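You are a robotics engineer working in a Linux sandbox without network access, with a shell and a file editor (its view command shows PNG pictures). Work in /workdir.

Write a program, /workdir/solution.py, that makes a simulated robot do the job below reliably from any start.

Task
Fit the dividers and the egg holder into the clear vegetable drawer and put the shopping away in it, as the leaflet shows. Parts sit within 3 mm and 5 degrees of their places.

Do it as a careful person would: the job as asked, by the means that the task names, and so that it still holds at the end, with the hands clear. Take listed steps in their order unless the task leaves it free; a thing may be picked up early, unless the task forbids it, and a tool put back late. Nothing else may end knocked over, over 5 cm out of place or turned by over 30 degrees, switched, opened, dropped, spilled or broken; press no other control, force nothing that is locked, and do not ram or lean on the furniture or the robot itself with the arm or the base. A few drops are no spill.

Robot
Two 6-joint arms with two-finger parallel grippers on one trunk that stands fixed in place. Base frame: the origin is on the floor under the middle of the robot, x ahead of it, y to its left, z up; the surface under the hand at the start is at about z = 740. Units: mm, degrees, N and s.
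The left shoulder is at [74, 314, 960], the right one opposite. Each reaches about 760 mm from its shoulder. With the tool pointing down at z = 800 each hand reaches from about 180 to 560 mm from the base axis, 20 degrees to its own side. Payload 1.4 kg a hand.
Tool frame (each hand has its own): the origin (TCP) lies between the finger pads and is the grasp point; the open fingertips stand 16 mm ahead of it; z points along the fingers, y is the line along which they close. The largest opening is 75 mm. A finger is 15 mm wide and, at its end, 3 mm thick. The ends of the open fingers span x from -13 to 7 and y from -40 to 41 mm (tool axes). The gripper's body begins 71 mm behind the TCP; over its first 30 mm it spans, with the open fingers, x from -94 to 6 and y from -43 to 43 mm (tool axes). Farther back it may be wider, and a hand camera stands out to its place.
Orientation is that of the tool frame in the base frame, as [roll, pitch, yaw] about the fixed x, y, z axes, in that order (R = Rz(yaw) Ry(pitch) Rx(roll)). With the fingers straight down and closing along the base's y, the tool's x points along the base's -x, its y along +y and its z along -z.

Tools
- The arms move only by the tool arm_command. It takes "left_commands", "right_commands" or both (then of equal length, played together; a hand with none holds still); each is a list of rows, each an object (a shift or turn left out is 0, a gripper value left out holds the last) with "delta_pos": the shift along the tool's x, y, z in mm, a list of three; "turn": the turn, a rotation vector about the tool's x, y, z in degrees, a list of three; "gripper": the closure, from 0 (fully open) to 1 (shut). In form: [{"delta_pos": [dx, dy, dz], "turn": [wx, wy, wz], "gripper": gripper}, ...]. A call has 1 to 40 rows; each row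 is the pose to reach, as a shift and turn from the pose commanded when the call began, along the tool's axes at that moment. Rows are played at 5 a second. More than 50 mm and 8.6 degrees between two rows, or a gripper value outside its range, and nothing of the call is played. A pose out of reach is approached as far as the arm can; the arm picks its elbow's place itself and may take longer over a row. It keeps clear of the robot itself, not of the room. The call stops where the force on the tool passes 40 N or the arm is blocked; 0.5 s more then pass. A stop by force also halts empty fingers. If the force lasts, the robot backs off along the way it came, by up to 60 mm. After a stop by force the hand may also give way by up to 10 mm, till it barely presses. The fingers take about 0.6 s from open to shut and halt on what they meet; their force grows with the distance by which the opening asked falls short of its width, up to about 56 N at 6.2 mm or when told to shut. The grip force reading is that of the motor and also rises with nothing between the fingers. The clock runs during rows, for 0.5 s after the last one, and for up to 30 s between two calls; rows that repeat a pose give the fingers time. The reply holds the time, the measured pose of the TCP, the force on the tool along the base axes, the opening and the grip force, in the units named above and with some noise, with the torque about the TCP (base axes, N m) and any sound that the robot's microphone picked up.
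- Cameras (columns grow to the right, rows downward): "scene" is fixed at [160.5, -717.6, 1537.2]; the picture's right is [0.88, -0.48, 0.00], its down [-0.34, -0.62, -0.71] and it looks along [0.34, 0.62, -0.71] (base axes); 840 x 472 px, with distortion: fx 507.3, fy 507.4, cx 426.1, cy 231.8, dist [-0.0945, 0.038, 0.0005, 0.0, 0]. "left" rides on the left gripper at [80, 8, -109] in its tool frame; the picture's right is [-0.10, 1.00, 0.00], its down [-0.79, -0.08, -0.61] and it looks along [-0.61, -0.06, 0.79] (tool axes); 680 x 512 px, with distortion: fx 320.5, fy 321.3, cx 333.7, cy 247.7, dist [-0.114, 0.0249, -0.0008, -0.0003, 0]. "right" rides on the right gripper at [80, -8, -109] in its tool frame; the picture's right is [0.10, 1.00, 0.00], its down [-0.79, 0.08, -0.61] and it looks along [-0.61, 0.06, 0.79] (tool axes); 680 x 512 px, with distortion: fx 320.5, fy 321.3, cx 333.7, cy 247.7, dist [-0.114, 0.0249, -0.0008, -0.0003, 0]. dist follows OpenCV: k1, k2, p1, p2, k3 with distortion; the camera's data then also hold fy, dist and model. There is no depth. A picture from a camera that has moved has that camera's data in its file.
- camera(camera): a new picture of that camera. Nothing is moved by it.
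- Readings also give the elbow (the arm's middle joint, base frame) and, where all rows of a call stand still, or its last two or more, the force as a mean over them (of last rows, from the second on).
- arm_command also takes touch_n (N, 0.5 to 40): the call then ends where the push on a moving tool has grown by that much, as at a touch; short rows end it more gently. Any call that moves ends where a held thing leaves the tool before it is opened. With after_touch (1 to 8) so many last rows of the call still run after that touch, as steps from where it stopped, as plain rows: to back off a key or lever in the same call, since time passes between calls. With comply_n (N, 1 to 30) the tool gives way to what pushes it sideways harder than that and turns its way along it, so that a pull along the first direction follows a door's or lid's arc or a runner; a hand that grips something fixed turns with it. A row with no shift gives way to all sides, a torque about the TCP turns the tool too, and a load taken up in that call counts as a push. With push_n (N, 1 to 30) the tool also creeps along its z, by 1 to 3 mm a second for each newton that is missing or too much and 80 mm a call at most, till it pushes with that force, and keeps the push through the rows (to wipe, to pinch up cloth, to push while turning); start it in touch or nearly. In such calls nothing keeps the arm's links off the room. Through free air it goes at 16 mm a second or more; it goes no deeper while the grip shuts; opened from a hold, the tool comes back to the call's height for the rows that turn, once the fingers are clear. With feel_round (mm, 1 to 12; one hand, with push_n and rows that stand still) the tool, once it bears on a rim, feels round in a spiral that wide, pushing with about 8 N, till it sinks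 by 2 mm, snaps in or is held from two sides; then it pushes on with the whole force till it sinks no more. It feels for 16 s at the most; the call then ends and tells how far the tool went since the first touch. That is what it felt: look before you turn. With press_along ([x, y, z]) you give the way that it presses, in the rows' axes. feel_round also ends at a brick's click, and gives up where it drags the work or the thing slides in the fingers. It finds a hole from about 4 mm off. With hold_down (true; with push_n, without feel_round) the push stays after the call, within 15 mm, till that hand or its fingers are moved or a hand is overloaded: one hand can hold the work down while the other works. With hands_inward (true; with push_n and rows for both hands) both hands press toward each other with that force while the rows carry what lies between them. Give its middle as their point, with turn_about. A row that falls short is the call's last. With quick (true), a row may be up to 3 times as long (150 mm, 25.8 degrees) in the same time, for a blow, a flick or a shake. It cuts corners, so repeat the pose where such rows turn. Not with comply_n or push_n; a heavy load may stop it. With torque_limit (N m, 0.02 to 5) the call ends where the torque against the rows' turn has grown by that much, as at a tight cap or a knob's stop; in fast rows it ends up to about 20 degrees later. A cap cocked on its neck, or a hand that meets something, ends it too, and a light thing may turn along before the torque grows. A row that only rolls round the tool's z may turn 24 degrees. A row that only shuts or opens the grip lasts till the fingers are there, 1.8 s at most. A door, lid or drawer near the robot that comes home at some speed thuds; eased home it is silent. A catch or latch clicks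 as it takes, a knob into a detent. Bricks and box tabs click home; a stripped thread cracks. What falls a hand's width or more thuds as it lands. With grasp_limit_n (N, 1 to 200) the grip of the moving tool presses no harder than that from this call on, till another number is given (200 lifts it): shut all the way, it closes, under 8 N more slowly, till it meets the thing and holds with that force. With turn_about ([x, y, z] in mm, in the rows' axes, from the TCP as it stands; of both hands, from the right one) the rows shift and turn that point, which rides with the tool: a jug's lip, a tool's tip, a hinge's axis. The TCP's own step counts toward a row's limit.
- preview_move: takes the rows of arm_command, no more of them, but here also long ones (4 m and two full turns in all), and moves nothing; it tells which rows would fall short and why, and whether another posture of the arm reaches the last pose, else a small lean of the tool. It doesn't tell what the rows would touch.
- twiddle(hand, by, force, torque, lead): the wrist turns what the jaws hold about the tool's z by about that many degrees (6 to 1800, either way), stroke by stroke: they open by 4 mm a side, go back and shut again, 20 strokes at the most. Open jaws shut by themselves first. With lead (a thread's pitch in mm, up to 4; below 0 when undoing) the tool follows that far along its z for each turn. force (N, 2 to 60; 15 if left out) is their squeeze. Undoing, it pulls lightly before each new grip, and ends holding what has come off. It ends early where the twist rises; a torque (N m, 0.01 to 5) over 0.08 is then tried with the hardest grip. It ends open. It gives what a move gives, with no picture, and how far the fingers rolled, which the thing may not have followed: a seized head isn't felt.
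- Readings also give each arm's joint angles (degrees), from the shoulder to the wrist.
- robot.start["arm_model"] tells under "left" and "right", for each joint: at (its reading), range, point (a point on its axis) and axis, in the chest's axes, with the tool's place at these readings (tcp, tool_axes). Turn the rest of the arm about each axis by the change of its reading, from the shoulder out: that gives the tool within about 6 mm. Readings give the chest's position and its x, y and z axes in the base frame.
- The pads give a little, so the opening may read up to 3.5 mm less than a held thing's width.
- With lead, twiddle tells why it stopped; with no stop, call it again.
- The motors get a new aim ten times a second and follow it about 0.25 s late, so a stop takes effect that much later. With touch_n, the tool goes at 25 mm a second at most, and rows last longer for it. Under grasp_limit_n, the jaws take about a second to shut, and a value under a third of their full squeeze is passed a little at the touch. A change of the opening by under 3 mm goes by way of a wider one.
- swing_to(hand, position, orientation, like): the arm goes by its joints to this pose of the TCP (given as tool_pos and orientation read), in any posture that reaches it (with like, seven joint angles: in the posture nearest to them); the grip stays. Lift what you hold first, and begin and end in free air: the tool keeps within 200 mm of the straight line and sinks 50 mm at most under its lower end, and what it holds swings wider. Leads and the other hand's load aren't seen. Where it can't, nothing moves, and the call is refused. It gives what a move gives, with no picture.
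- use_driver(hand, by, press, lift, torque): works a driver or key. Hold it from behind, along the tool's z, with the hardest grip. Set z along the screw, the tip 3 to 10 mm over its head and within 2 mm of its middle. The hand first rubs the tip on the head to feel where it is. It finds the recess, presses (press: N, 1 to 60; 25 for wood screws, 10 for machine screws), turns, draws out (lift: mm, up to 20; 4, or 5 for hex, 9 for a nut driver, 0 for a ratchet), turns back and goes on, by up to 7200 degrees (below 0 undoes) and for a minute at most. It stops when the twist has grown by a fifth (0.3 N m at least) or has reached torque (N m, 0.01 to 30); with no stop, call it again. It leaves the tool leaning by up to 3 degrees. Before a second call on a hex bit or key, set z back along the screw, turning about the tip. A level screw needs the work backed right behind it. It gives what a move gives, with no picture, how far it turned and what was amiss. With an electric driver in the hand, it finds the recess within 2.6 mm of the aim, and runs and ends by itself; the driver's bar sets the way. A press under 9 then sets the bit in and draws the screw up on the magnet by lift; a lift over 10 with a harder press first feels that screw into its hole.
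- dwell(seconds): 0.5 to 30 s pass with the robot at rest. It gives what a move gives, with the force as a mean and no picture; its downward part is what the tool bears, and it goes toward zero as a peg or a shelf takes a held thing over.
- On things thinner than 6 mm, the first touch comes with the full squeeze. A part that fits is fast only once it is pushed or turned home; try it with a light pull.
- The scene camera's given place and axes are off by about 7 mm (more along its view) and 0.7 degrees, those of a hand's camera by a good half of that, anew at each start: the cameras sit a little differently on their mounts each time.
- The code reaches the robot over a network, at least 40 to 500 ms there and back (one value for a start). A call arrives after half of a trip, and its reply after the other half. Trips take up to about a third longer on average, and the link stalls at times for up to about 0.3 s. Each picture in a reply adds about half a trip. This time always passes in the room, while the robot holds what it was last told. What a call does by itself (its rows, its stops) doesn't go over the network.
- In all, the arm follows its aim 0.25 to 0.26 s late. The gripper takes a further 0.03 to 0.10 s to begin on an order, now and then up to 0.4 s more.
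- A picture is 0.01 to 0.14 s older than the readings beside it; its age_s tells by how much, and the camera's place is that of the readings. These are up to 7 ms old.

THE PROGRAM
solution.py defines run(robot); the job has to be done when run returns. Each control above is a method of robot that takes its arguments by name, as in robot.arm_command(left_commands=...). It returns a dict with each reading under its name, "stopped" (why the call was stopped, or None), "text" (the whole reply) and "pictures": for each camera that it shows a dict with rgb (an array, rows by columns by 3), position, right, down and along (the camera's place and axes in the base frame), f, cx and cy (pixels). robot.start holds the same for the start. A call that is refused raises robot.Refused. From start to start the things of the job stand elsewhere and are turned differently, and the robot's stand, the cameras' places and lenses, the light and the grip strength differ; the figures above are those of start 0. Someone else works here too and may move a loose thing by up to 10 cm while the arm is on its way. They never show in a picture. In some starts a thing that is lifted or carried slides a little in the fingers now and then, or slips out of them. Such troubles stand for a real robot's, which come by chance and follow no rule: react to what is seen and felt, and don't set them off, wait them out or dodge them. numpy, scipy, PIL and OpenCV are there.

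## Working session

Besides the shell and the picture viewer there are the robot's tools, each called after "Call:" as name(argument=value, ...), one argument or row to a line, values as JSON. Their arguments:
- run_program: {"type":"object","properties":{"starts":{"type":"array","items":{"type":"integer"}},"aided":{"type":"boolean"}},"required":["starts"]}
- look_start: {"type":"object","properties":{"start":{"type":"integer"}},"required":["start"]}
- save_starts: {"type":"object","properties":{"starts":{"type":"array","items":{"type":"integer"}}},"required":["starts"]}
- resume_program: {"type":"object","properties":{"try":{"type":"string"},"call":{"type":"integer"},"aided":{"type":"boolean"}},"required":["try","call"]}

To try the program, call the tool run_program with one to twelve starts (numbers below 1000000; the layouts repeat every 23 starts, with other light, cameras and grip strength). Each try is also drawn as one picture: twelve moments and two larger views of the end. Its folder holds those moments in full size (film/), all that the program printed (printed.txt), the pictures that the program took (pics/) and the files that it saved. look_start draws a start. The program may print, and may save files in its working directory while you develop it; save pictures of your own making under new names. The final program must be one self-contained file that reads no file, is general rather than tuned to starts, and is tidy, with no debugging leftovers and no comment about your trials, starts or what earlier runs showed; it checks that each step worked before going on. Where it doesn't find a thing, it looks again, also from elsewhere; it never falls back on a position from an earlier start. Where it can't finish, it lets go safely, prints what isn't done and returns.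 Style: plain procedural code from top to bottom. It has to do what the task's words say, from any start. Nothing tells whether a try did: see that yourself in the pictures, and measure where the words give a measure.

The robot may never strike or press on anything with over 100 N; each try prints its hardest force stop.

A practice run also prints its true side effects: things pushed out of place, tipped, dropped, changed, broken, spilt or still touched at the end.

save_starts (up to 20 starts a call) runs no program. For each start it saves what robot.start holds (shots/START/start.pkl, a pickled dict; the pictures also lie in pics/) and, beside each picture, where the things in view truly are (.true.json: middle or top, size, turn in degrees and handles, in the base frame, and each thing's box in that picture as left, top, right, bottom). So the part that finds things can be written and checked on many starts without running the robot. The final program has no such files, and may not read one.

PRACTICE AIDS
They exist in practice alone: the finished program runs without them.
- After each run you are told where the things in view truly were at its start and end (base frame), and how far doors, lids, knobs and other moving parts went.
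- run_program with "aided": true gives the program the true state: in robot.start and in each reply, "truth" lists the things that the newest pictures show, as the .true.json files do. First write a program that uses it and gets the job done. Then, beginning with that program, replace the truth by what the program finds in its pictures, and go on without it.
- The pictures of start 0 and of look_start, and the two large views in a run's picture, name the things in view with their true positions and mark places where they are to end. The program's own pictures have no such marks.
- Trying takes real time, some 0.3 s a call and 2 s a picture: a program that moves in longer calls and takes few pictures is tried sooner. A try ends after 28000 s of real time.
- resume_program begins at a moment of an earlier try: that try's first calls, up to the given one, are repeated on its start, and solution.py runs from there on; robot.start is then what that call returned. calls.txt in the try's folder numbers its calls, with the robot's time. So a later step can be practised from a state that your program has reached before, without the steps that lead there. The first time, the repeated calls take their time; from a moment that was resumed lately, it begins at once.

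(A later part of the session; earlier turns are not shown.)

View /workdir/runs/035_start228/film.png

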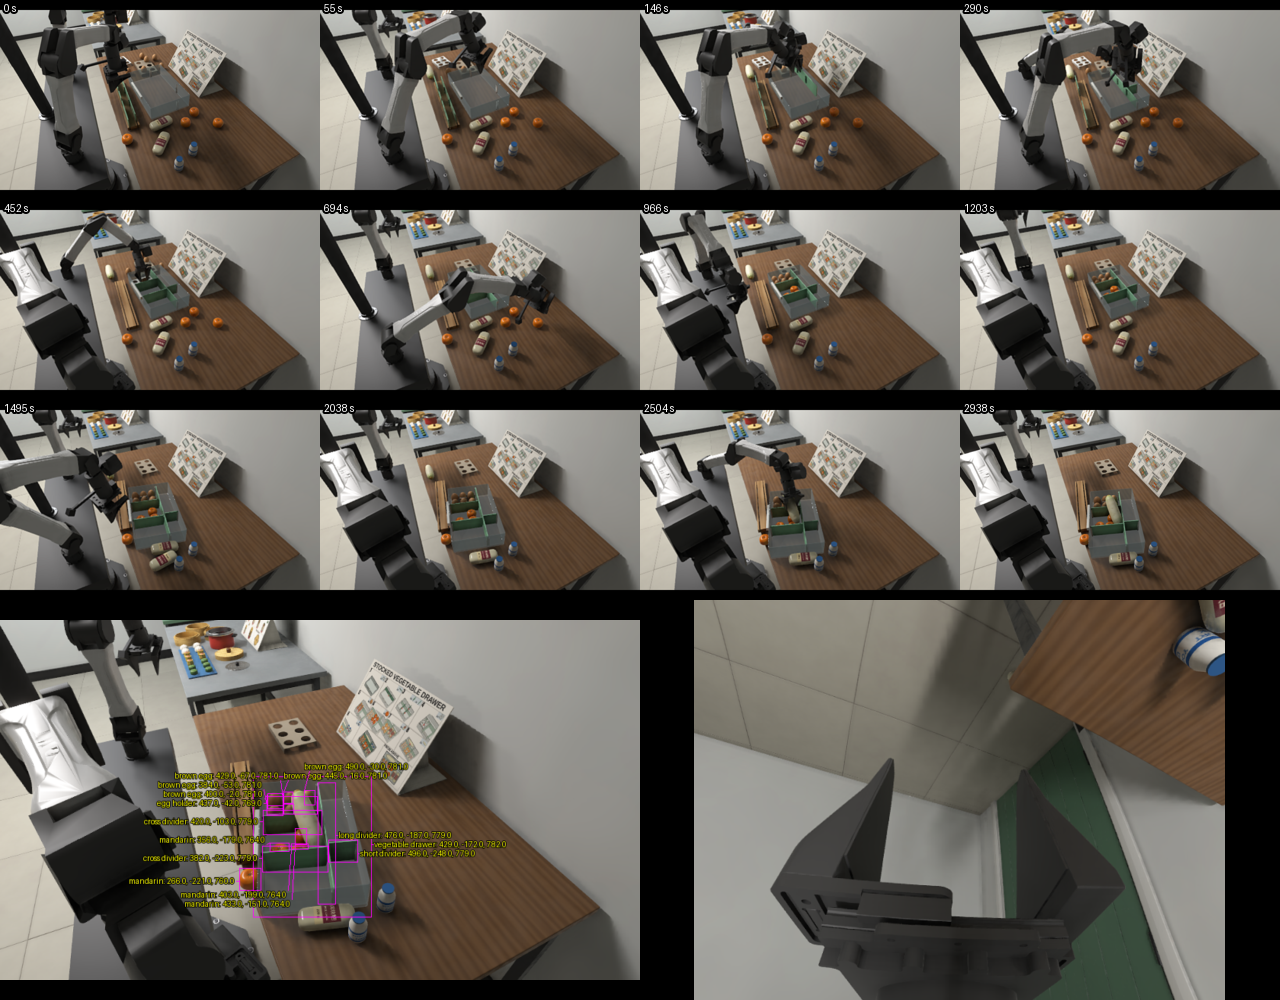

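```bash
cd /workdir; cat dev/src/80_job.py
```

```text
# ---------------------------------------------------------------- handling one thing

# How far a thing may be from where it is thought to be in the fingers, along the tool's axes.
GRIPPED_SD = np.array([1, 0.3, 1, 0.7, 1.5, 0.5])
CARRIED_SD = np.array([1, 0.1, 1.5, 0.2, 2.5, 0.2])


def is_part(name):
    return sort_of(name) not in SHOPPING


def may_have_slid(name, sd):
    """Allows for a shift in the fingers. The flat parts stay in the plane between the pads."""
    loosen(name, sd * ((1, 0.3, 1, 0.2, 1, 0.3) if is_part(name) else 1), where(THINGS[name]['parent']))


def lose(name):
    """Marks a thing as one to be sought. The holder with eggs in it can only have shifted."""
    if name == 'egg holder' and any(thing['parent'] == name for thing in THINGS.values()):
        loosen(name, [2, 2, 0, 0, 0, 1.5])
    else:
        THINGS[name]['lost'] = True


def hover_over(robot, hand, tool, way, least):
    """Travels to a place over a pose, as high as a hand should pass over things if the arm reaches."""
    heights = span(least, max(least, 85), 10)
    room = joint_room(joints_for(hand, moved(tool, heights[:, None] * way)))
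    travel(robot, hand, joints_for(hand, raised(hand, tool, heights[room > 4].max(initial=least) * way)))


def rise(robot, hand, height):
    """Raises the hand along its fingers, or with what it holds straight up, as far as it reaches."""
    tool = where(hand)
    for up in span(max(height, 0), 0, 10)[:-1]:
        above = raised(hand, tool, up * (Z if ARMS[hand]['holds'] else finger_way(tool)))
        if joint_room(joints_for(hand, above)) > -1:
            glide(robot, hand, above)
            return


def draw_out(robot, hand):
    """Raises the hand out from among the things."""
    rise(robot, hand, TABLE_Z + 95 - robot_balls(hand)[:, 2].min())


def take_up(hand, name, grasp, tool):
    """Notes that the hand, which was sent to this pose, now holds a thing."""
    ARMS[hand].update(holds=name, gripped=ARMS[hand]['opening'])
    in_plane = from_six(to_six(inverse(tool) @ where(hand)) * (1, 0, 1, 0, 1, 0))
    set_thing(name, hand, inverse(grasp @ in_plane), np.zeros(6))
    may_have_slid(name, GRIPPED_SD)


def grip(robot, name, plan):
    """Looks at a thing from close by and shuts the fingers on it."""
    hand, thing = plan['hand'], THINGS[name]
    arm, planned, known = ARMS[hand], where(name) @ plan['grasp'], shaped_things()
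    way = finger_way(planned)
    park(robot, OTHER[hand])
    hover_over(robot, hand, planned, way, level_above(name, where(name)) - where(name)[2, 3])
    set_fingers(robot, hand, plan.get('opening') or best_opening(name, planned, plan['width'], 6))
    look(robot, hand)
    if missing(known):
        raise Setback('not where it was: %s' % ', '.join(missing(known)))
    glide(robot, hand, raised(hand, planned, 50 * way))
    loosen(name, [1.5, 1.5, 0, 0, 0, 0.5 * bool(thing['kind']['period'])], shift(*where(name)[:3, 3]))
    if not look(robot, hand).get(name, True) and thing['moves'] < 5:
        lose(name)
        raise Setback('the %s is not where it was' % name)
    tool = where(name) @ plan['grasp']
    if missing(known) or norm(tool[:3, 3] - planned[:3, 3]) > 7 or joint_room(joints_for(hand, tool)) < -1.5:
        raise Setback('the %s has to be taken in another way' % name)
    settle(robot, hand, raised(hand, tool, 22 * way), 2.2)
    glide(robot, hand, tool, 6)
    if 'opening' in plan:
        loosen(name, [2, 2, 0, 0, 0, 0], np.eye(4))
        look(robot, hand)
        DEBUG('   pinch is off by', to_six(inverse(where(name) @ plan['grasp']) @ where(hand)), 'before', to_six(inverse(tool) @ where(hand)))
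        better = where(name) @ plan['grasp']
        if 3.5 < miss(hand, better) < 10 and joint_room(joints_for(hand, better)) > -1.5:
            tool = better
            settle(robot, hand, tool, 3.5, 6)
    DEBUG('   at grasp, miss', to_six(inverse(tool) @ where(hand)), 'opening', arm['opening'])
    if miss(hand, tool) > 6:
        lose(name)
        raise Setback('the fingers met something on their way to the %s' % name)
    set_fingers(robot, hand, 0, plan.get('force', GRIPS[sort_of(name)]['force']))
    DEBUG('   gripped', arm['opening'], 'miss', to_six(inverse(tool) @ where(hand)))
    if not plan['width'] * 0.75 - 4 < arm['opening'] < plan['width'] / np.cos(np.radians(plan.get('askew', 0))) + 4:
        lose(name)
        raise Setback('the fingers did not close on the %s' % name)
    thing['last stood'] = where(name)
    take_up(hand, name, plan['grasp'], tool)


def still_holds(hand):
    arm = ARMS[hand]
    return arm['holds'] is not None and arm['opening'] > 0.7 * arm['gripped'] - 1


def check_hold(robot, hand, cameras, sd):
    """Feels that the thing is still in the fingers and looks where it sits there now.
    Tells whether the last of the cameras saw it."""
    name = ARMS[hand]['holds']
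    if not still_holds(hand):
        raise Setback('the %s has left the fingers' % name)
    may_have_slid(name, sd)
    return [look(robot, camera).get(name, False) for camera in cameras][-1]


def tool_to_put(hand, pose):
    """The pose of the hand that puts what it holds at this pose."""
    return pose @ relative(hand, ARMS[hand]['holds'])


def watch(robot, hand, pose, busy_tool, turn):
    """Brings the free hand to where it sees a divider go in; returns the camera to watch with."""
    busy = OTHER[hand]
    others = robot_balls(busy, np.array([ARMS[busy]['joints'], joints_for(busy, busy_tool)])).reshape(-1, 4)
    q = viewpoint(hand, pose[:3, 3] + 80 * Z, 330, others, turn, face=pose[:3, 1])
    if q is None:
        return 'scene'
    travel(robot, hand, q)
    return hand


def bring_over(robot, hand, goals, turn):
    """Carries the held thing over the goal that suits its present seat in the fingers best. Returns the
    poses of its release and of its rest, in the frame of the goals' parent, and the camera that sees it."""
    name, parent = ARMS[hand]['holds'], goals['parent']
    for _ in range(3):
        grasp, turns = relative(hand, name), turns_of(name)
        width = np.array([ARMS[hand]['gripped'] + 2])
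        best = plan_release(name, hand, turns @ grasp, width, np.zeros(1), goals, 60)[0]
        if best is None:
            raise Setback('there is no room to put the %s down' % name)
        release, rest = (goals[key][best[0]] @ turns[best[1], 0] for key in ('releases', 'rests'))
        pose = where(parent) @ release
        tool = tool_to_put(hand, pose)
        hover_over(robot, hand, tool, Z, level_above(name, pose) - pose[2, 3])
        cameras = [hand, watch(robot, OTHER[hand], pose, tool, turn)] if name in RACK_PLACES else [hand]
        seen = check_hold(robot, hand, cameras, CARRIED_SD)
        DEBUG('   slid', to_six(inverse(relative(hand, name)) @ grasp), 'doubt', doubt(name, parent or 'drawer'), cameras, seen)
        if not seen:
            loosen(name, *stray_of(name))
        elif norm(to_six(inverse(grasp) @ relative(hand, name))) < 6:
            break
    return release, rest, cameras[-1]


def off_by(name, pose):
    """How far the two ends of a thing's underside are from where they should be, along its axes."""
    ends = THINGS[name]['kind']['solids'][0, 3] * np.array([X, -X])
    return carry(inverse(pose) @ where(name), ends) - ends


def lower(robot, hand, parent, release, camera, stages):
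    """Lowers the held thing by way of some heights, and makes good at each what the pictures show."""
    name = ARMS[hand]['holds']
    for up in stages:
        for _ in range(4):
            settle(robot, hand, tool_to_put(hand, moved(where(parent) @ release, up * Z)), 3, 8)
            loosen('drawer', [0.3, 0.3, 0, 0, 0, 0.08])
            seen = check_hold(robot, hand, [camera], CARRIED_SD / 3)
            off = off_by(name, moved(where(parent) @ release, up * Z))
            DEBUG('   stage', up, 'off', off.ravel(), 'doubt', doubt(name, parent or 'drawer'), seen)
            if (parent and missing(['drawer'])) or (is_part(name) and up > 50 and not seen):
                raise Setback('the %s is not seen over its place' % name)
            if abs(off[:, :2]).max() < (2.5 if sort_of(name) in BAYS else 1.4) and abs(off[:, 2]).max() < 3:
                break
            if off[:, 2].max() > 5:
                raise Setback('the %s does not go down' % name)
    tool = tool_to_put(hand, where(parent) @ release)
    glide(robot, hand, tool, 6)
    DEBUG('   at release, miss', to_six(inverse(tool) @ where(hand)))
    if miss(hand, tool) > 10 or where(hand)[2, 3] - tool[2, 3] > 6:
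        raise Setback('the %s does not go down' % name)


def let_go(robot, hand, parent, rest):
    """Opens the fingers as far as there is room and draws the hand out."""
    arm = ARMS[hand]
    name, tool = arm['holds'], where(hand)
    off = to_six(inverse(where(parent) @ rest) @ where(name))
    set_fingers(robot, hand, best_opening(name, tool, arm['gripped'] + 2, 4))
    arm.update(holds=None, load=0.0)
    drop, in_hole = max(off[2], 0), sort_of(name) == 'egg' and rest[2, 3] % TABLE_Z > FLOOR + 4
    if name in RACK_PLACES:
        set_thing(name, parent, rest @ shift(np.clip(off[0], -2, 2)), [0.7, 0.4, 0.5, 0.5, 30 / THINGS[name]['kind']['size'], 0.2])
    elif in_hole:
        set_thing(name, parent, rest, [0.5, 0.5, 1, 0, 0, 0])
        loosen(name, [0, 0, 0, 5, 5, 0], where(name) @ shift(0, 0, 16))
    else:
        rolls = 3 + drop / 2 if sort_of(name) in ('egg', 'mandarin', 'radish') else 0.7
        tips = 0.5 if THINGS[name]['kind']['period'] else rolls
        spread = [1.5 + drop / 6, 1.5 + drop / 6, 0.7, rolls, tips, 0.7 + drop / 10]
        set_thing(name, parent, rest @ shift(*off[:2].clip(-3, 3)), spread)
    if parent == 'egg holder':
        loosen(parent, [1.5, 1.5, 0, 0, 0, 0.8])
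    THINGS[name]['last stood'] = where(name)
    rise(robot, hand, max(level_above(name, where(name)) + 12 - tool[2, 3], 45))


def inspect(robot, name, hand=None):
    """Looks at a thing from where its outline is in good sight; if it isn't seen, it counts as lost."""
    point = carry(where(name), THINGS[name]['kind']['solids'][:1, :3] * 1.8)[0]
    for turn in (0, 45, -45):
        view = peek(robot, point, 230 + THINGS[name]['kind']['size'] / 2, turn, hand)
        fits = track(view) if view else {}
        DEBUG_FITS(view or dict(camera='?'), fits, [name])
        if name in fits and fits[name]['good']:
            return
    lose(name)


def hand_over(robot, giver, goals):
    """Passes a divider that is held by its edges to the other hand, which takes it by its top."""
    taker, name = OTHER[giver], ARMS[giver]['holds']
    loosen(name, [1, 0.3, 2, 2, 3, 0.5], where(giver))
    check_hold(robot, giver, [giver], CARRIED_SD)
    plan = plan_hand_over(giver, goals)
    if plan is None:
        raise Setback('no way to pass the %s to the other hand' % name)
    pose, grasp = plan
    park(robot, taker)
    travel(robot, giver, joints_for(giver, tool_to_put(giver, pose)))
    check_hold(robot, giver, [giver], CARRIED_SD)
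    set_fingers(robot, taker, HAND_OVER_OPENING)
    above = shift(0, 0, 70) @ grasp
    travel(robot, taker, joints_for(taker, where(name) @ above))
    look(robot, taker)
    settle(robot, taker, where(name) @ shift(0, 0, 35) @ grasp, 2.2)
    tool = where(name) @ grasp
    glide(robot, taker, tool, 6)
    DEBUG('   taker, miss', to_six(inverse(tool) @ where(taker)))
    if miss(taker, tool) < 7:
        set_fingers(robot, taker, 0)
    DEBUG('   taker gripped', ARMS[taker]['opening'], 'miss', to_six(inverse(where(name) @ grasp) @ where(taker)))
    if not 1.5 < ARMS[taker]['opening'] < 6:
        set_fingers(robot, taker, HAND_OVER_OPENING)
        glide(robot, taker, where(name) @ above)
        raise Setback('the other hand did not close on the %s' % name)
    take_up(taker, name, grasp, tool)
    ARMS[taker]['load'] = ARMS[giver]['load']
    ARMS[giver].update(holds=None, load=0.0)
    set_fingers(robot, giver, FULL_OPEN)
    glide(robot, giver, where(giver) @ shift(0, 0, -70), 8)
    park(robot, giver)


def put_down(robot, hand, goals):
    """Puts the held thing down at one of the goals and looks how it ends.
    A divider that misses its slots is tried a little to either side, and watched from elsewhere."""
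    name = ARMS[hand]['holds']
    if holds_by_edges(hand):
        hand_over(robot, hand, goals)
        hand = OTHER[hand]
    tries = [(0, 0), (0, 2), (0, -2), (45, 0), (45, 4), (45, -4), (-45, 0)] if name in RACK_PLACES else [(0, 0)] * 3
    for count, (turn, aside) in enumerate(tries, 1):
        try:
            release, rest, camera = bring_over(robot, hand, goals, turn)
            lower(robot, hand, goals['parent'], release @ shift(0, aside, 0), camera, [88, 72, 45] if name in RACK_PLACES else [22])
            break
        except Setback as setback:
            if count == len(tries) or not still_holds(hand):
                raise
            print('again: %s' % setback)
            DEBUG('AGAIN', setback)
            draw_out(robot, hand)
    let_go(robot, hand, goals['parent'], rest)
    if goals['parent'] is None and name not in RACK_PLACES:
        lose(name)
    elif not look(robot, camera).get(name):
        inspect(robot, name, hand)
    DEBUG('   ends', to_six(inverse(where(goals['parent']) @ rest) @ where(name)), 'in drawer', relative(name, 'drawer')[:3, 3], in_place(name))


def slide_nearer(robot, hand):
    """Slides what the hand pinches over the table toward its shoulder."""
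    name = ARMS[hand]['holds']
    glide(robot, hand, plan_slide(name, hand), 6)
    DEBUG('   slid to', where(name)[:3, 3], 'opening', ARMS[hand]['opening'])
    if not still_holds(hand):
        raise Setback('the %s has left the fingers' % name)
    let_go(robot, hand, None, on_table(*where(name)[:2, 3], heading(where(name))))
    lose(name)


def slide_home(robot, hand):
    """Slides what the hand pinches the last few millimetres to its place."""
    name = ARMS[hand]['holds']
    parent, seats = seats_of(name)
    rest = seats[0] @ spin(Z, 180.0 * round(heading(relative(name, parent)) / 180))
    lower(robot, hand, parent, rest, hand, [0])
    let_go(robot, hand, parent, rest)
    look(robot, hand)
    DEBUG('   ends', relative(name, 'drawer')[:3, 3], in_place(name))


def move(robot, name, goals, plan):
    """Grips a thing and carries it to one of the goals; without goals, only slides it."""
    hand, nearly_home = plan['hand'], in_place(name, NEARLY)
    THINGS[name]['moves'] += 2 if name in RACK_PLACES else 1
    DEBUG_PLAN(name, goals, plan)
    grip(robot, name, plan)
    if goals:
        ARMS[hand]['load'] = GRIPS[sort_of(name)]['mass']
        rise(robot, hand, level_above(name, where(name)) - where(name)[2, 3])
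        put_down(robot, hand, goals)
    elif nearly_home:
        slide_home(robot, hand)
    else:
        slide_nearer(robot, hand)


def free_hands(robot):
    """After a setback: puts away what is still carried, and gets the fingers clear."""
    for hand, arm in ARMS.items():
        name = arm['holds']
        if still_holds(hand) and arm['load']:
            draw_out(robot, hand)
            park(robot, OTHER[hand])
            put_down(robot, hand, stopovers(name))
        elif name:
            arm.update(holds=None, load=0.0)
            hang_on(name, None)
            lose(name)
        if robot_balls(hand)[:, 2].min() < TABLE_Z + 90 and arm['opening'] < FULL_OPEN - 5:
            set_fingers(robot, hand, arm['opening'] + 5)
        draw_out(robot, hand)


# ---------------------------------------------------------------- the job

# How much farther than it should a part may be from its place, and still be in the right compartment.
NEARLY = 10
STEPS = [['long divider'], ['short divider'], ['cross divider 1', 'cross divider 2'], ['egg holder'], *map(all_named, SHOPPING)]


def distance_of(name):
    return min(norm((where(name)[:3, 3] - shoulder)[:2]) for shoulder in SHOULDER.values())


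def choose_direct(names):
    """A move that puts one of these things in its place, the farthest one if it can be done well."""
    for name in sorted(names, key=distance_of, reverse=True):
        goals = goals_of(name)
        limit = 40 if name in RACK_PLACES else least_cost(name, goals) + 5 + 4 * THINGS[name]['moves']
        if plan := plan_move(name, goals, limit):
            return name, goals, plan
    return None


def choose_neighbour(name):
    """Where there is no room for a thing, a move that puts right the neighbour which is in its way."""
    goals = goals_of(name)
    if sort_of(name) not in BAYS or least_cost(name, goals) < 25:
        return None
    spot = goals['rests'][:, :3, 3].mean(0)
    neighbours = sorted(filter(in_place, all_named(sort_of(name))), key=lambda other: norm(relative(other, 'drawer')[:3, 3] - spot))
    return choose_direct([other for other in neighbours[:1] if THINGS[other]['moves'] < 3])


def in_the_way(name, hand):
    """The shopping that stands on the table between a thing and the hand that reaches for it."""
    spot = where(name)[:3, 3] + 20 * Z
    lane = spot + span(30, 190, 10)[:, None] * unit((SHOULDER[hand] - spot) * (1, 1, 0))
    loose = [other for other in shaped_things() if other != name and sort_of(other) in SHOPPING and not THINGS[other]['parent']]
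    return [other for other in loose
            if THINGS[other]['moves'] < 2 and distance_to(room_solids([other]), lane).min() < 45]


def choose_stopover(names):
    """A move that takes one of these things, in one of the usual grips, to a stopover."""
    for name in names:
        goals = stopovers(name)
        if plan := plan_move(name, goals, 14 + 3 * THINGS[name]['moves'] + 25 * is_toppled(name)):
            return name, goals, plan
    return None


def choose_nearer(names):
    """A move that brings one of these things to where it can be gripped better, or clears the way to it."""
    names = sorted(names, key=distance_of)
    if choice := choose_stopover(names):
        return choice
    pinches = [(name, plan_pinch(name, hand)) for name in names for hand in ARMS]
    name, plan = min(pinches, key=lambda pinch: pinch[1]['cost'])
    if plan['cost'] > 5 and (choice := choose_stopover(in_the_way(name, plan['hand']))):
        return choice
    on_wood = where(name)[2, 3] < TABLE_Z + 2 and not THINGS[name]['parent']
    slides = on_wood and sort_of(name) in ('mandarin', 'rice cake', 'radish')
    return (name, None if slides else stopovers(name), plan) if plan['cost'] < 30 else None


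def choose_fallen(names):
    """A move that picks up one of these dividers from where it lies, for the other hand to put in."""
    for name in names:
        goals = goals_of(name)
        plans = [plan_edge_grip(name, hand) for hand in ARMS]
        puts = [plan_release(name, OTHER[hand], *grasps_of(name), goals, 25)[1] for hand in ARMS]
        plan = plans[np.argmin([plan['cost'] + put for plan, put in zip(plans, puts)])]
        if plan['cost'] < 50:
            return name, goals, plan
    return None


def choose_move(names):
    """The next move toward having these things in their places, or None."""
    if names[0] in RACK_PLACES:
        return choose_direct(names) or choose_fallen(names)
    if names != ['egg holder'] or not in_place('egg holder', NEARLY):
        return choose_neighbour(names[0]) or choose_direct(names) or choose_nearer(names)
    # The holder is only nudged. Eggs in it that lean toward its tab will give way to the fingers.
    for egg in filter(in_place, all_named('egg')):
        set_thing(egg, 'egg holder', seats_of(egg)[1][seat_under(egg)], [0.5, 0.5, 1, 3, 3, 0])
    plan = plan_move('egg holder', one_goal(where('egg holder')), 40)
    return plan and ('egg holder', None, plan)


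def behind_drawer(name):
    """Whether the dividers, once they are in, will be in the way of the hand that takes this thing."""
    x, y = relative(name, 'drawer')[:2, 3] if name in shaped_things() else (0, 0)
    return x > INNER_X and abs(y) < INNER_Y + 15


def work_on(robot, names, is_due, choose):
    """Moves things of one sort for as long as any is due."""
    for name in set(names) & set(THINGS):
        THINGS[name]['moves'] = 0
    for _ in range(4 + 5 * len(names)):
        try:
            free_hands(robot)
            seek_lost(robot)
            able = [name for name in names if name in shaped_things() and is_due(name) and THINGS[name]['moves'] < 8]
            if not able:
                return
            if choice := choose(able):
                move(robot, *choice)
            else:
                for name in able:
                    THINGS[name]['moves'] += 3
                    inspect(robot, name)
                raise Setback('no way to take it was found')
        except (Setback, robot.Refused) as setback:
            print('setback with the %s: %s' % (sort_of(names[0]), setback))
            DEBUG('SETBACK', setback)
    free_hands(robot)


def review(robot):
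    """Looks into the drawer from both sides, and closer at whatever is not seen there."""
    seen = set()
    loosen('egg holder', [1.5, 1.5, 0, 0, 0, 1])
    for hand, side in SIDE.items():
        for turn in (-30, 30):
            view = peek(robot, carry(where('drawer'), np.array([[0, 80 * side, 40]]))[0], 300, turn, hand)
            fits = track(view) if view else {}
            DEBUG_FITS(view or dict(camera='?'), fits, [])
            seen.update(name for name in fits if fits[name]['good'])
    for name in sum(STEPS, []):
        if name not in seen and in_place(name):
            DEBUG('  not seen in review', name)
            inspect(robot, name)


def not_done(slack=0.0):
    return [name for name in sum(STEPS, []) if not in_place(name, slack)]


def do_job(robot):
    survey(robot)
    for sort in SHOPPING:
        work_on(robot, all_named(sort), behind_drawer, choose_nearer)
    for _ in range(3):
        for names in STEPS:
            work_on(robot, names, lambda name: not in_place(name), choose_move)
            if is_part(names[0]) and set(names) & set(not_done(NEARLY)):
                break
        review(robot)
        if not not_done():
            return


def set_down(robot, hand):
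    """The last resort: lowers what the hand holds till it touches something, and opens."""
    try:
        glide(robot, hand, moved(where(hand), (TABLE_Z - robot_balls(hand)[:, 2].min()) * Z), 5, touch_n=10)
    except Setback:
        pass
    set_fingers(robot, hand, min(ARMS[hand]['opening'] + 12, FULL_OPEN))
    name, ARMS[hand]['holds'] = ARMS[hand]['holds'], None
    hang_on(name, None)


def retire(robot, hand):
    """Leaves a hand empty and clear of everything."""
    if ARMS[hand]['holds']:
        set_down(robot, hand)
    draw_out(robot, hand)
    park(robot, hand)


def run(robot):
    start_filter(robot.start)
    for hand in ARMS:
        resync(robot, hand)
    for work in (do_job, free_hands, lambda robot: retire(robot, 'left'), lambda robot: retire(robot, 'right')):
        try:
            work(robot)
        except (Setback, robot.Refused) as setback:
            print('given up: %s' % setback)
    left = not_done(0.8)
    print('not done: %s' % ', '.join(left) if left else 'everything is in its place')
```

```bash
cd /workdir; awk '{print}' runs/035_start228/calls.txt | sed -n '1p;560,565p' | cut -c1-220; grep -n "stopped\|force" runs/035_start228/calls.txt | head -10 | cut -c1-250; ls runs/035_start228/film
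```

```text
1 0.8 s swing_to
560 869.4 s arm_command
561 869.5 s camera
562 871.1 s arm_command
563 871.2 s camera
564 872.9 s arm_command
565 873.8 s arm_command
00_0s.png
01_55s.png
02_146s.png
03_290s.png
04_452s.png
05_694s.png
06_966s.png
07_1203s.png
08_1495s.png
09_2038s.png
10_2504s.png
11_2938s.png
```

```bash
cd /workdir; cat dev/src/60_motion.py; cat dev/raw.py
```

```text
# ---------------------------------------------------------------- moving

# Per joint: the turn over which friction builds up, its growth with the torque, how far the motor
# rests from its aim, and how far it gives way to each N m of a load.
FRICTION_RUN = np.array([0.2, 0.2, 0.95, 0.6, 0.18, 0.32])
FRICTION_PER_NM = np.array([0, 0.03, 0, 0, 0, 0])
USUAL_DROOP = np.array([0.02, -0.08, -0.06, 0.07, 0, 0.02])
SOFTNESS = np.array([0, 0.5, 0.9, 2.4, 2, 0])


class Setback(Exception):
    """A step did not work out."""


def note(reply):
    for hand, arm in ARMS.items():
        take_reading(hand, read_pose(reply, hand))
        arm['opening'] = reply[hand + '_grip_width']


def play(robot, hand, tools, gripper=None, **options):
    """Sends poses, as they are to be commanded, to one arm."""
    arm = ARMS[hand]
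    rows = [dict(delta_pos=six[:3].tolist(), turn=six[3:].tolist()) for six in to_six(inverse(arm['aim']) @ tools)]
    if gripper is not None:
        rows = [dict(row, gripper=gripper) for row in rows]
    reply = robot.arm_command(**{hand + '_commands': rows}, **options)
    arm['aim'] = arm['eased'] = tools[-1]
    DEBUG_PLAY(hand, tools, gripper, options, reply)
    if arm['holds'] and 'heard: crash' in reply['text']:
        THINGS[arm['holds']]['broken'] = True
    if reply['stopped']:
        arm['aim'] = arm['eased'] = read_pose(reply, hand)
        note(reply)
        resync(robot, hand)
        raise Setback('the %s arm stopped: %s' % (hand, reply['stopped']))
    note(reply)


def aim_for(hand, q, run):
    """The motors' aim for a posture: it leads by what the load and, after a run, friction hold back."""
    arm = ARMS[hand]
    own, loaded = (gravity_torque(hand, q, load) for load in (0.0, arm['load']))
    friction = FRICTION_LAG + FRICTION_PER_NM * (own - 9.2) + BACKLASH
    aim = q + USUAL_DROOP + arm['droop'] - SOFTNESS * (loaded - own) + friction * np.tanh(run / FRICTION_RUN)
    return np.clip(aim, JOINT_LOW + (0, 0, 16, 0, 0, 0), JOINT_HIGH)


def follow(robot, hand, path, step, **options):
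    """Moves through joint angles, with rows about a step (mm) apart."""
    rows, last, run = [backward(hand, ARMS[hand]['aim'])], ARMS[hand]['joints'], np.zeros(6)
    for q in path:
        run, last = np.where(run * (q - last) < 0, 0, run) + q - last, q
        rows.extend(between(hand, rows[-1], aim_for(hand, q, run), step))
    slowing = [rows[-1] + share * (rows[-2] - rows[-1]) for share in (0.4, 0.1, 0)]
    tools = forward(hand, np.array(rows[1:-1] + slowing))
    for start in range(0, len(tools), 24):
        play(robot, hand, tools[start:start + 24], **options)
    ARMS[hand]['eased'] = forward(hand, aim_for(hand, path[-1], np.zeros(6)))
    DEBUG_MOVE(hand, path, step)


def travel(robot, hand, q):
    """Goes to a posture through free air."""
    path = route(hand, q) if joint_room(q) > -2 else None
    if path is None:
        raise Setback('no free way for the %s arm' % hand)
    ARMS[hand]['droop'] *= 0.5
    follow(robot, hand, path, 28 if ARMS[hand]['holds'] else 40)


def miss(hand, tool):
    """How far the hand is from a pose, in mm; a degree counts as two."""
    return norm(to_six(inverse(tool) @ where(hand)) * (1, 1, 1, 2, 2, 2))


def glide(robot, hand, tool, step=12.0, **options):
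    """Moves the hand straight to a pose."""
    start = where(hand)
    six = to_six(inverse(start) @ tool)
    shares = np.linspace(0, 1, int(max(norm(six[:3]), 5 * norm(six[3:])) / step) + 2)[1:]
    path = joints_for(hand, start @ np.array([from_six(share * six) for share in shares]))
    if not np.isfinite(path[-1]).all():
        raise Setback('out of reach for the %s arm' % hand)
    follow(robot, hand, path[np.isfinite(path).all(1)], step + 10, **options)
    return path[-1]


def settle(robot, hand, tool, tolerance, step=12.0):
    """Glides to a pose in free air and corrects till the readings agree with it."""
    for _ in range(3):
        q = glide(robot, hand, tool, step)
        off = miss(hand, tool)
        ARMS[hand]['droop'] += 0.7 * off ** 2 / (off ** 2 + 9) * np.clip(q - ARMS[hand]['joints'], -1, 1)
        if off < tolerance:
            break


def set_fingers(robot, hand, opening, force=200):
    """Opens or shuts the fingers and waits till they stand still. Meanwhile the arm's aim does not
    lead it any more, or it would creep on."""
    for _ in range(4):
        before = ARMS[hand]['opening']
        play(robot, hand, np.array([ARMS[hand]['eased']] * 2), 1 - opening / FULL_OPEN, grasp_limit_n=force)
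        if min(abs(ARMS[hand]['opening'] - before), abs(ARMS[hand]['opening'] - opening)) < 0.4:
            break


def resync(robot, hand):
    """After a stop the commanded pose is unknown; this sets it to where the arm stands."""
    arm = ARMS[hand]
    angles = Rotation.from_matrix(arm['aim'][:3, :3]).as_euler('xyz', degrees=True)
    try:
        note(robot.swing_to(hand=hand, position=arm['aim'][:3, 3].tolist(), orientation=angles.tolist(),
                            like=np.insert(arm['joints'], 2, 0).tolist()))
    except robot.Refused:
        pass


def park(robot, hand):
    q = joints_for(hand, moved(pointing(70.0 * SIDE[hand], 15.0), (150, 560 * SIDE[hand], 1020)))
    if norm(q - ARMS[hand]['joints']) > 10:
        travel(robot, hand, q)


def take_view(robot, camera):
    reply = robot.camera(camera=camera)
    view = make_view(camera, reply['pictures'][camera])
    DEBUG_VIEW(view, reply)
    return view


def look(robot, camera):
    """Takes a new picture into the filter. Tells for each thing in sight whether the picture bears it out.
    A thing that should be in plain sight on the table and is not there, nor anything in it, is marked as lost."""
    view = take_view(robot, camera)
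    fits = track(view)
    DEBUG_FITS(view, fits, [arm['holds'] for arm in ARMS.values()] + ['drawer'])
    fits = {name: fits[name] for name in shaped_things() if name in fits}
    borne_out = [THINGS[name]['parent'] for name, fit in fits.items() if fit['good']]
    for name, fit in fits.items():
        absent = fit['support'] < 0.17 and fit['count'] > 60 and borne_out and name not in borne_out + ['leaflet']
        if absent and not THINGS[name]['parent'] and distance_to(room_solids([name]), view['pose'][None, :3, 3])[0] > 100:
            THINGS[name]['lost'] = True
            DEBUG('  GONE', name)
    return {name: fit['good'] for name, fit in fits.items() if fit['good'] or fit['count'] > 15}
# python3 dev/raw.py RUN n,n,n [cols] [scale] -> view/a.png (raw pictures by file number)
import sys,glob,cv2,numpy as np
d=glob.glob('/workdir/runs/%s*'%sys.argv[1])[0]; cols=int(sys.argv[3]) if len(sys.argv)>3 else 3; s=float(sys.argv[4]) if len(sys.argv)>4 else .7
ims=[]
for n in sys.argv[2].split(','):
    f=[f for f in glob.glob(d+'/pics/%03d_*'%int(n)) if f.endswith('g')][0]
    im=cv2.resize(cv2.resize(cv2.imread(f),(680,512)),None,fx=s,fy=s,interpolation=cv2.INTER_AREA); cv2.putText(im,f.split('/')[-1][:-4],(5,20),0,.7,(255,255,0),2); ims.append(im)
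while len(ims)%cols: ims.append(0*ims[0])
cv2.imwrite('/workdir/view/a.png',np.vstack([np.hstack(ims[i:i+cols]) for i in range(0,len(ims),cols)]))
```

```bash
cd /workdir; awk '$2>880 && $2<1400 && $4!="arm_command"{printf "%s:%s:%s ", $1,$2,substr($4,1,3)}' runs/035_start228/calls.txt; echo; ls runs/035_start228/pics | grep png | awk -F_ '$1+0>570 && $1+0<900{printf "%s ", $0}' | sed 's/.png//g'
```

```text
571:889.8:cam 574:893.1:cam 579:918.0:cam 581:919.9:cam 591:936.9:cam 596:945.0:cam 601:964.8:cam 604:967.4:cam 619:1009.8:cam 623:1013.9:cam 628:1033.2:cam 632:1042.6:cam 646:1089.4:cam 650:1093.5:cam 655:1114.4:cam 659:1125.5:cam 674:1183.0:cam 678:1187.1:cam 683:1209.3:cam 687:1220.0:cam 705:1290.8:cam 709:1294.9:cam 715:1321.3:cam 718:1332.1:cam 734:1397.3:cam 
573_right 578_right 587_left 589_left 597_left 599_left 603_left 609_left 611_left 619_right 622_right 628_left 630_left 640_right 645_right 650_left 654_left 669_right 673_right 679_left 683_left 698_right 702_right 707_left 711_left 727_right 731_right 737_left 741_left 760_right 764_right 770_left 773_left 790_right 794_right 801_left 806_left 822_right 831_right 834_right 838_right 843_left 846_left 849_left 853_right 856_right 859_right 862_right 865_right 868_right 872_right 876_right 880_left 883_left 886_left 889_left 892_left 895_left 898_left 
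```

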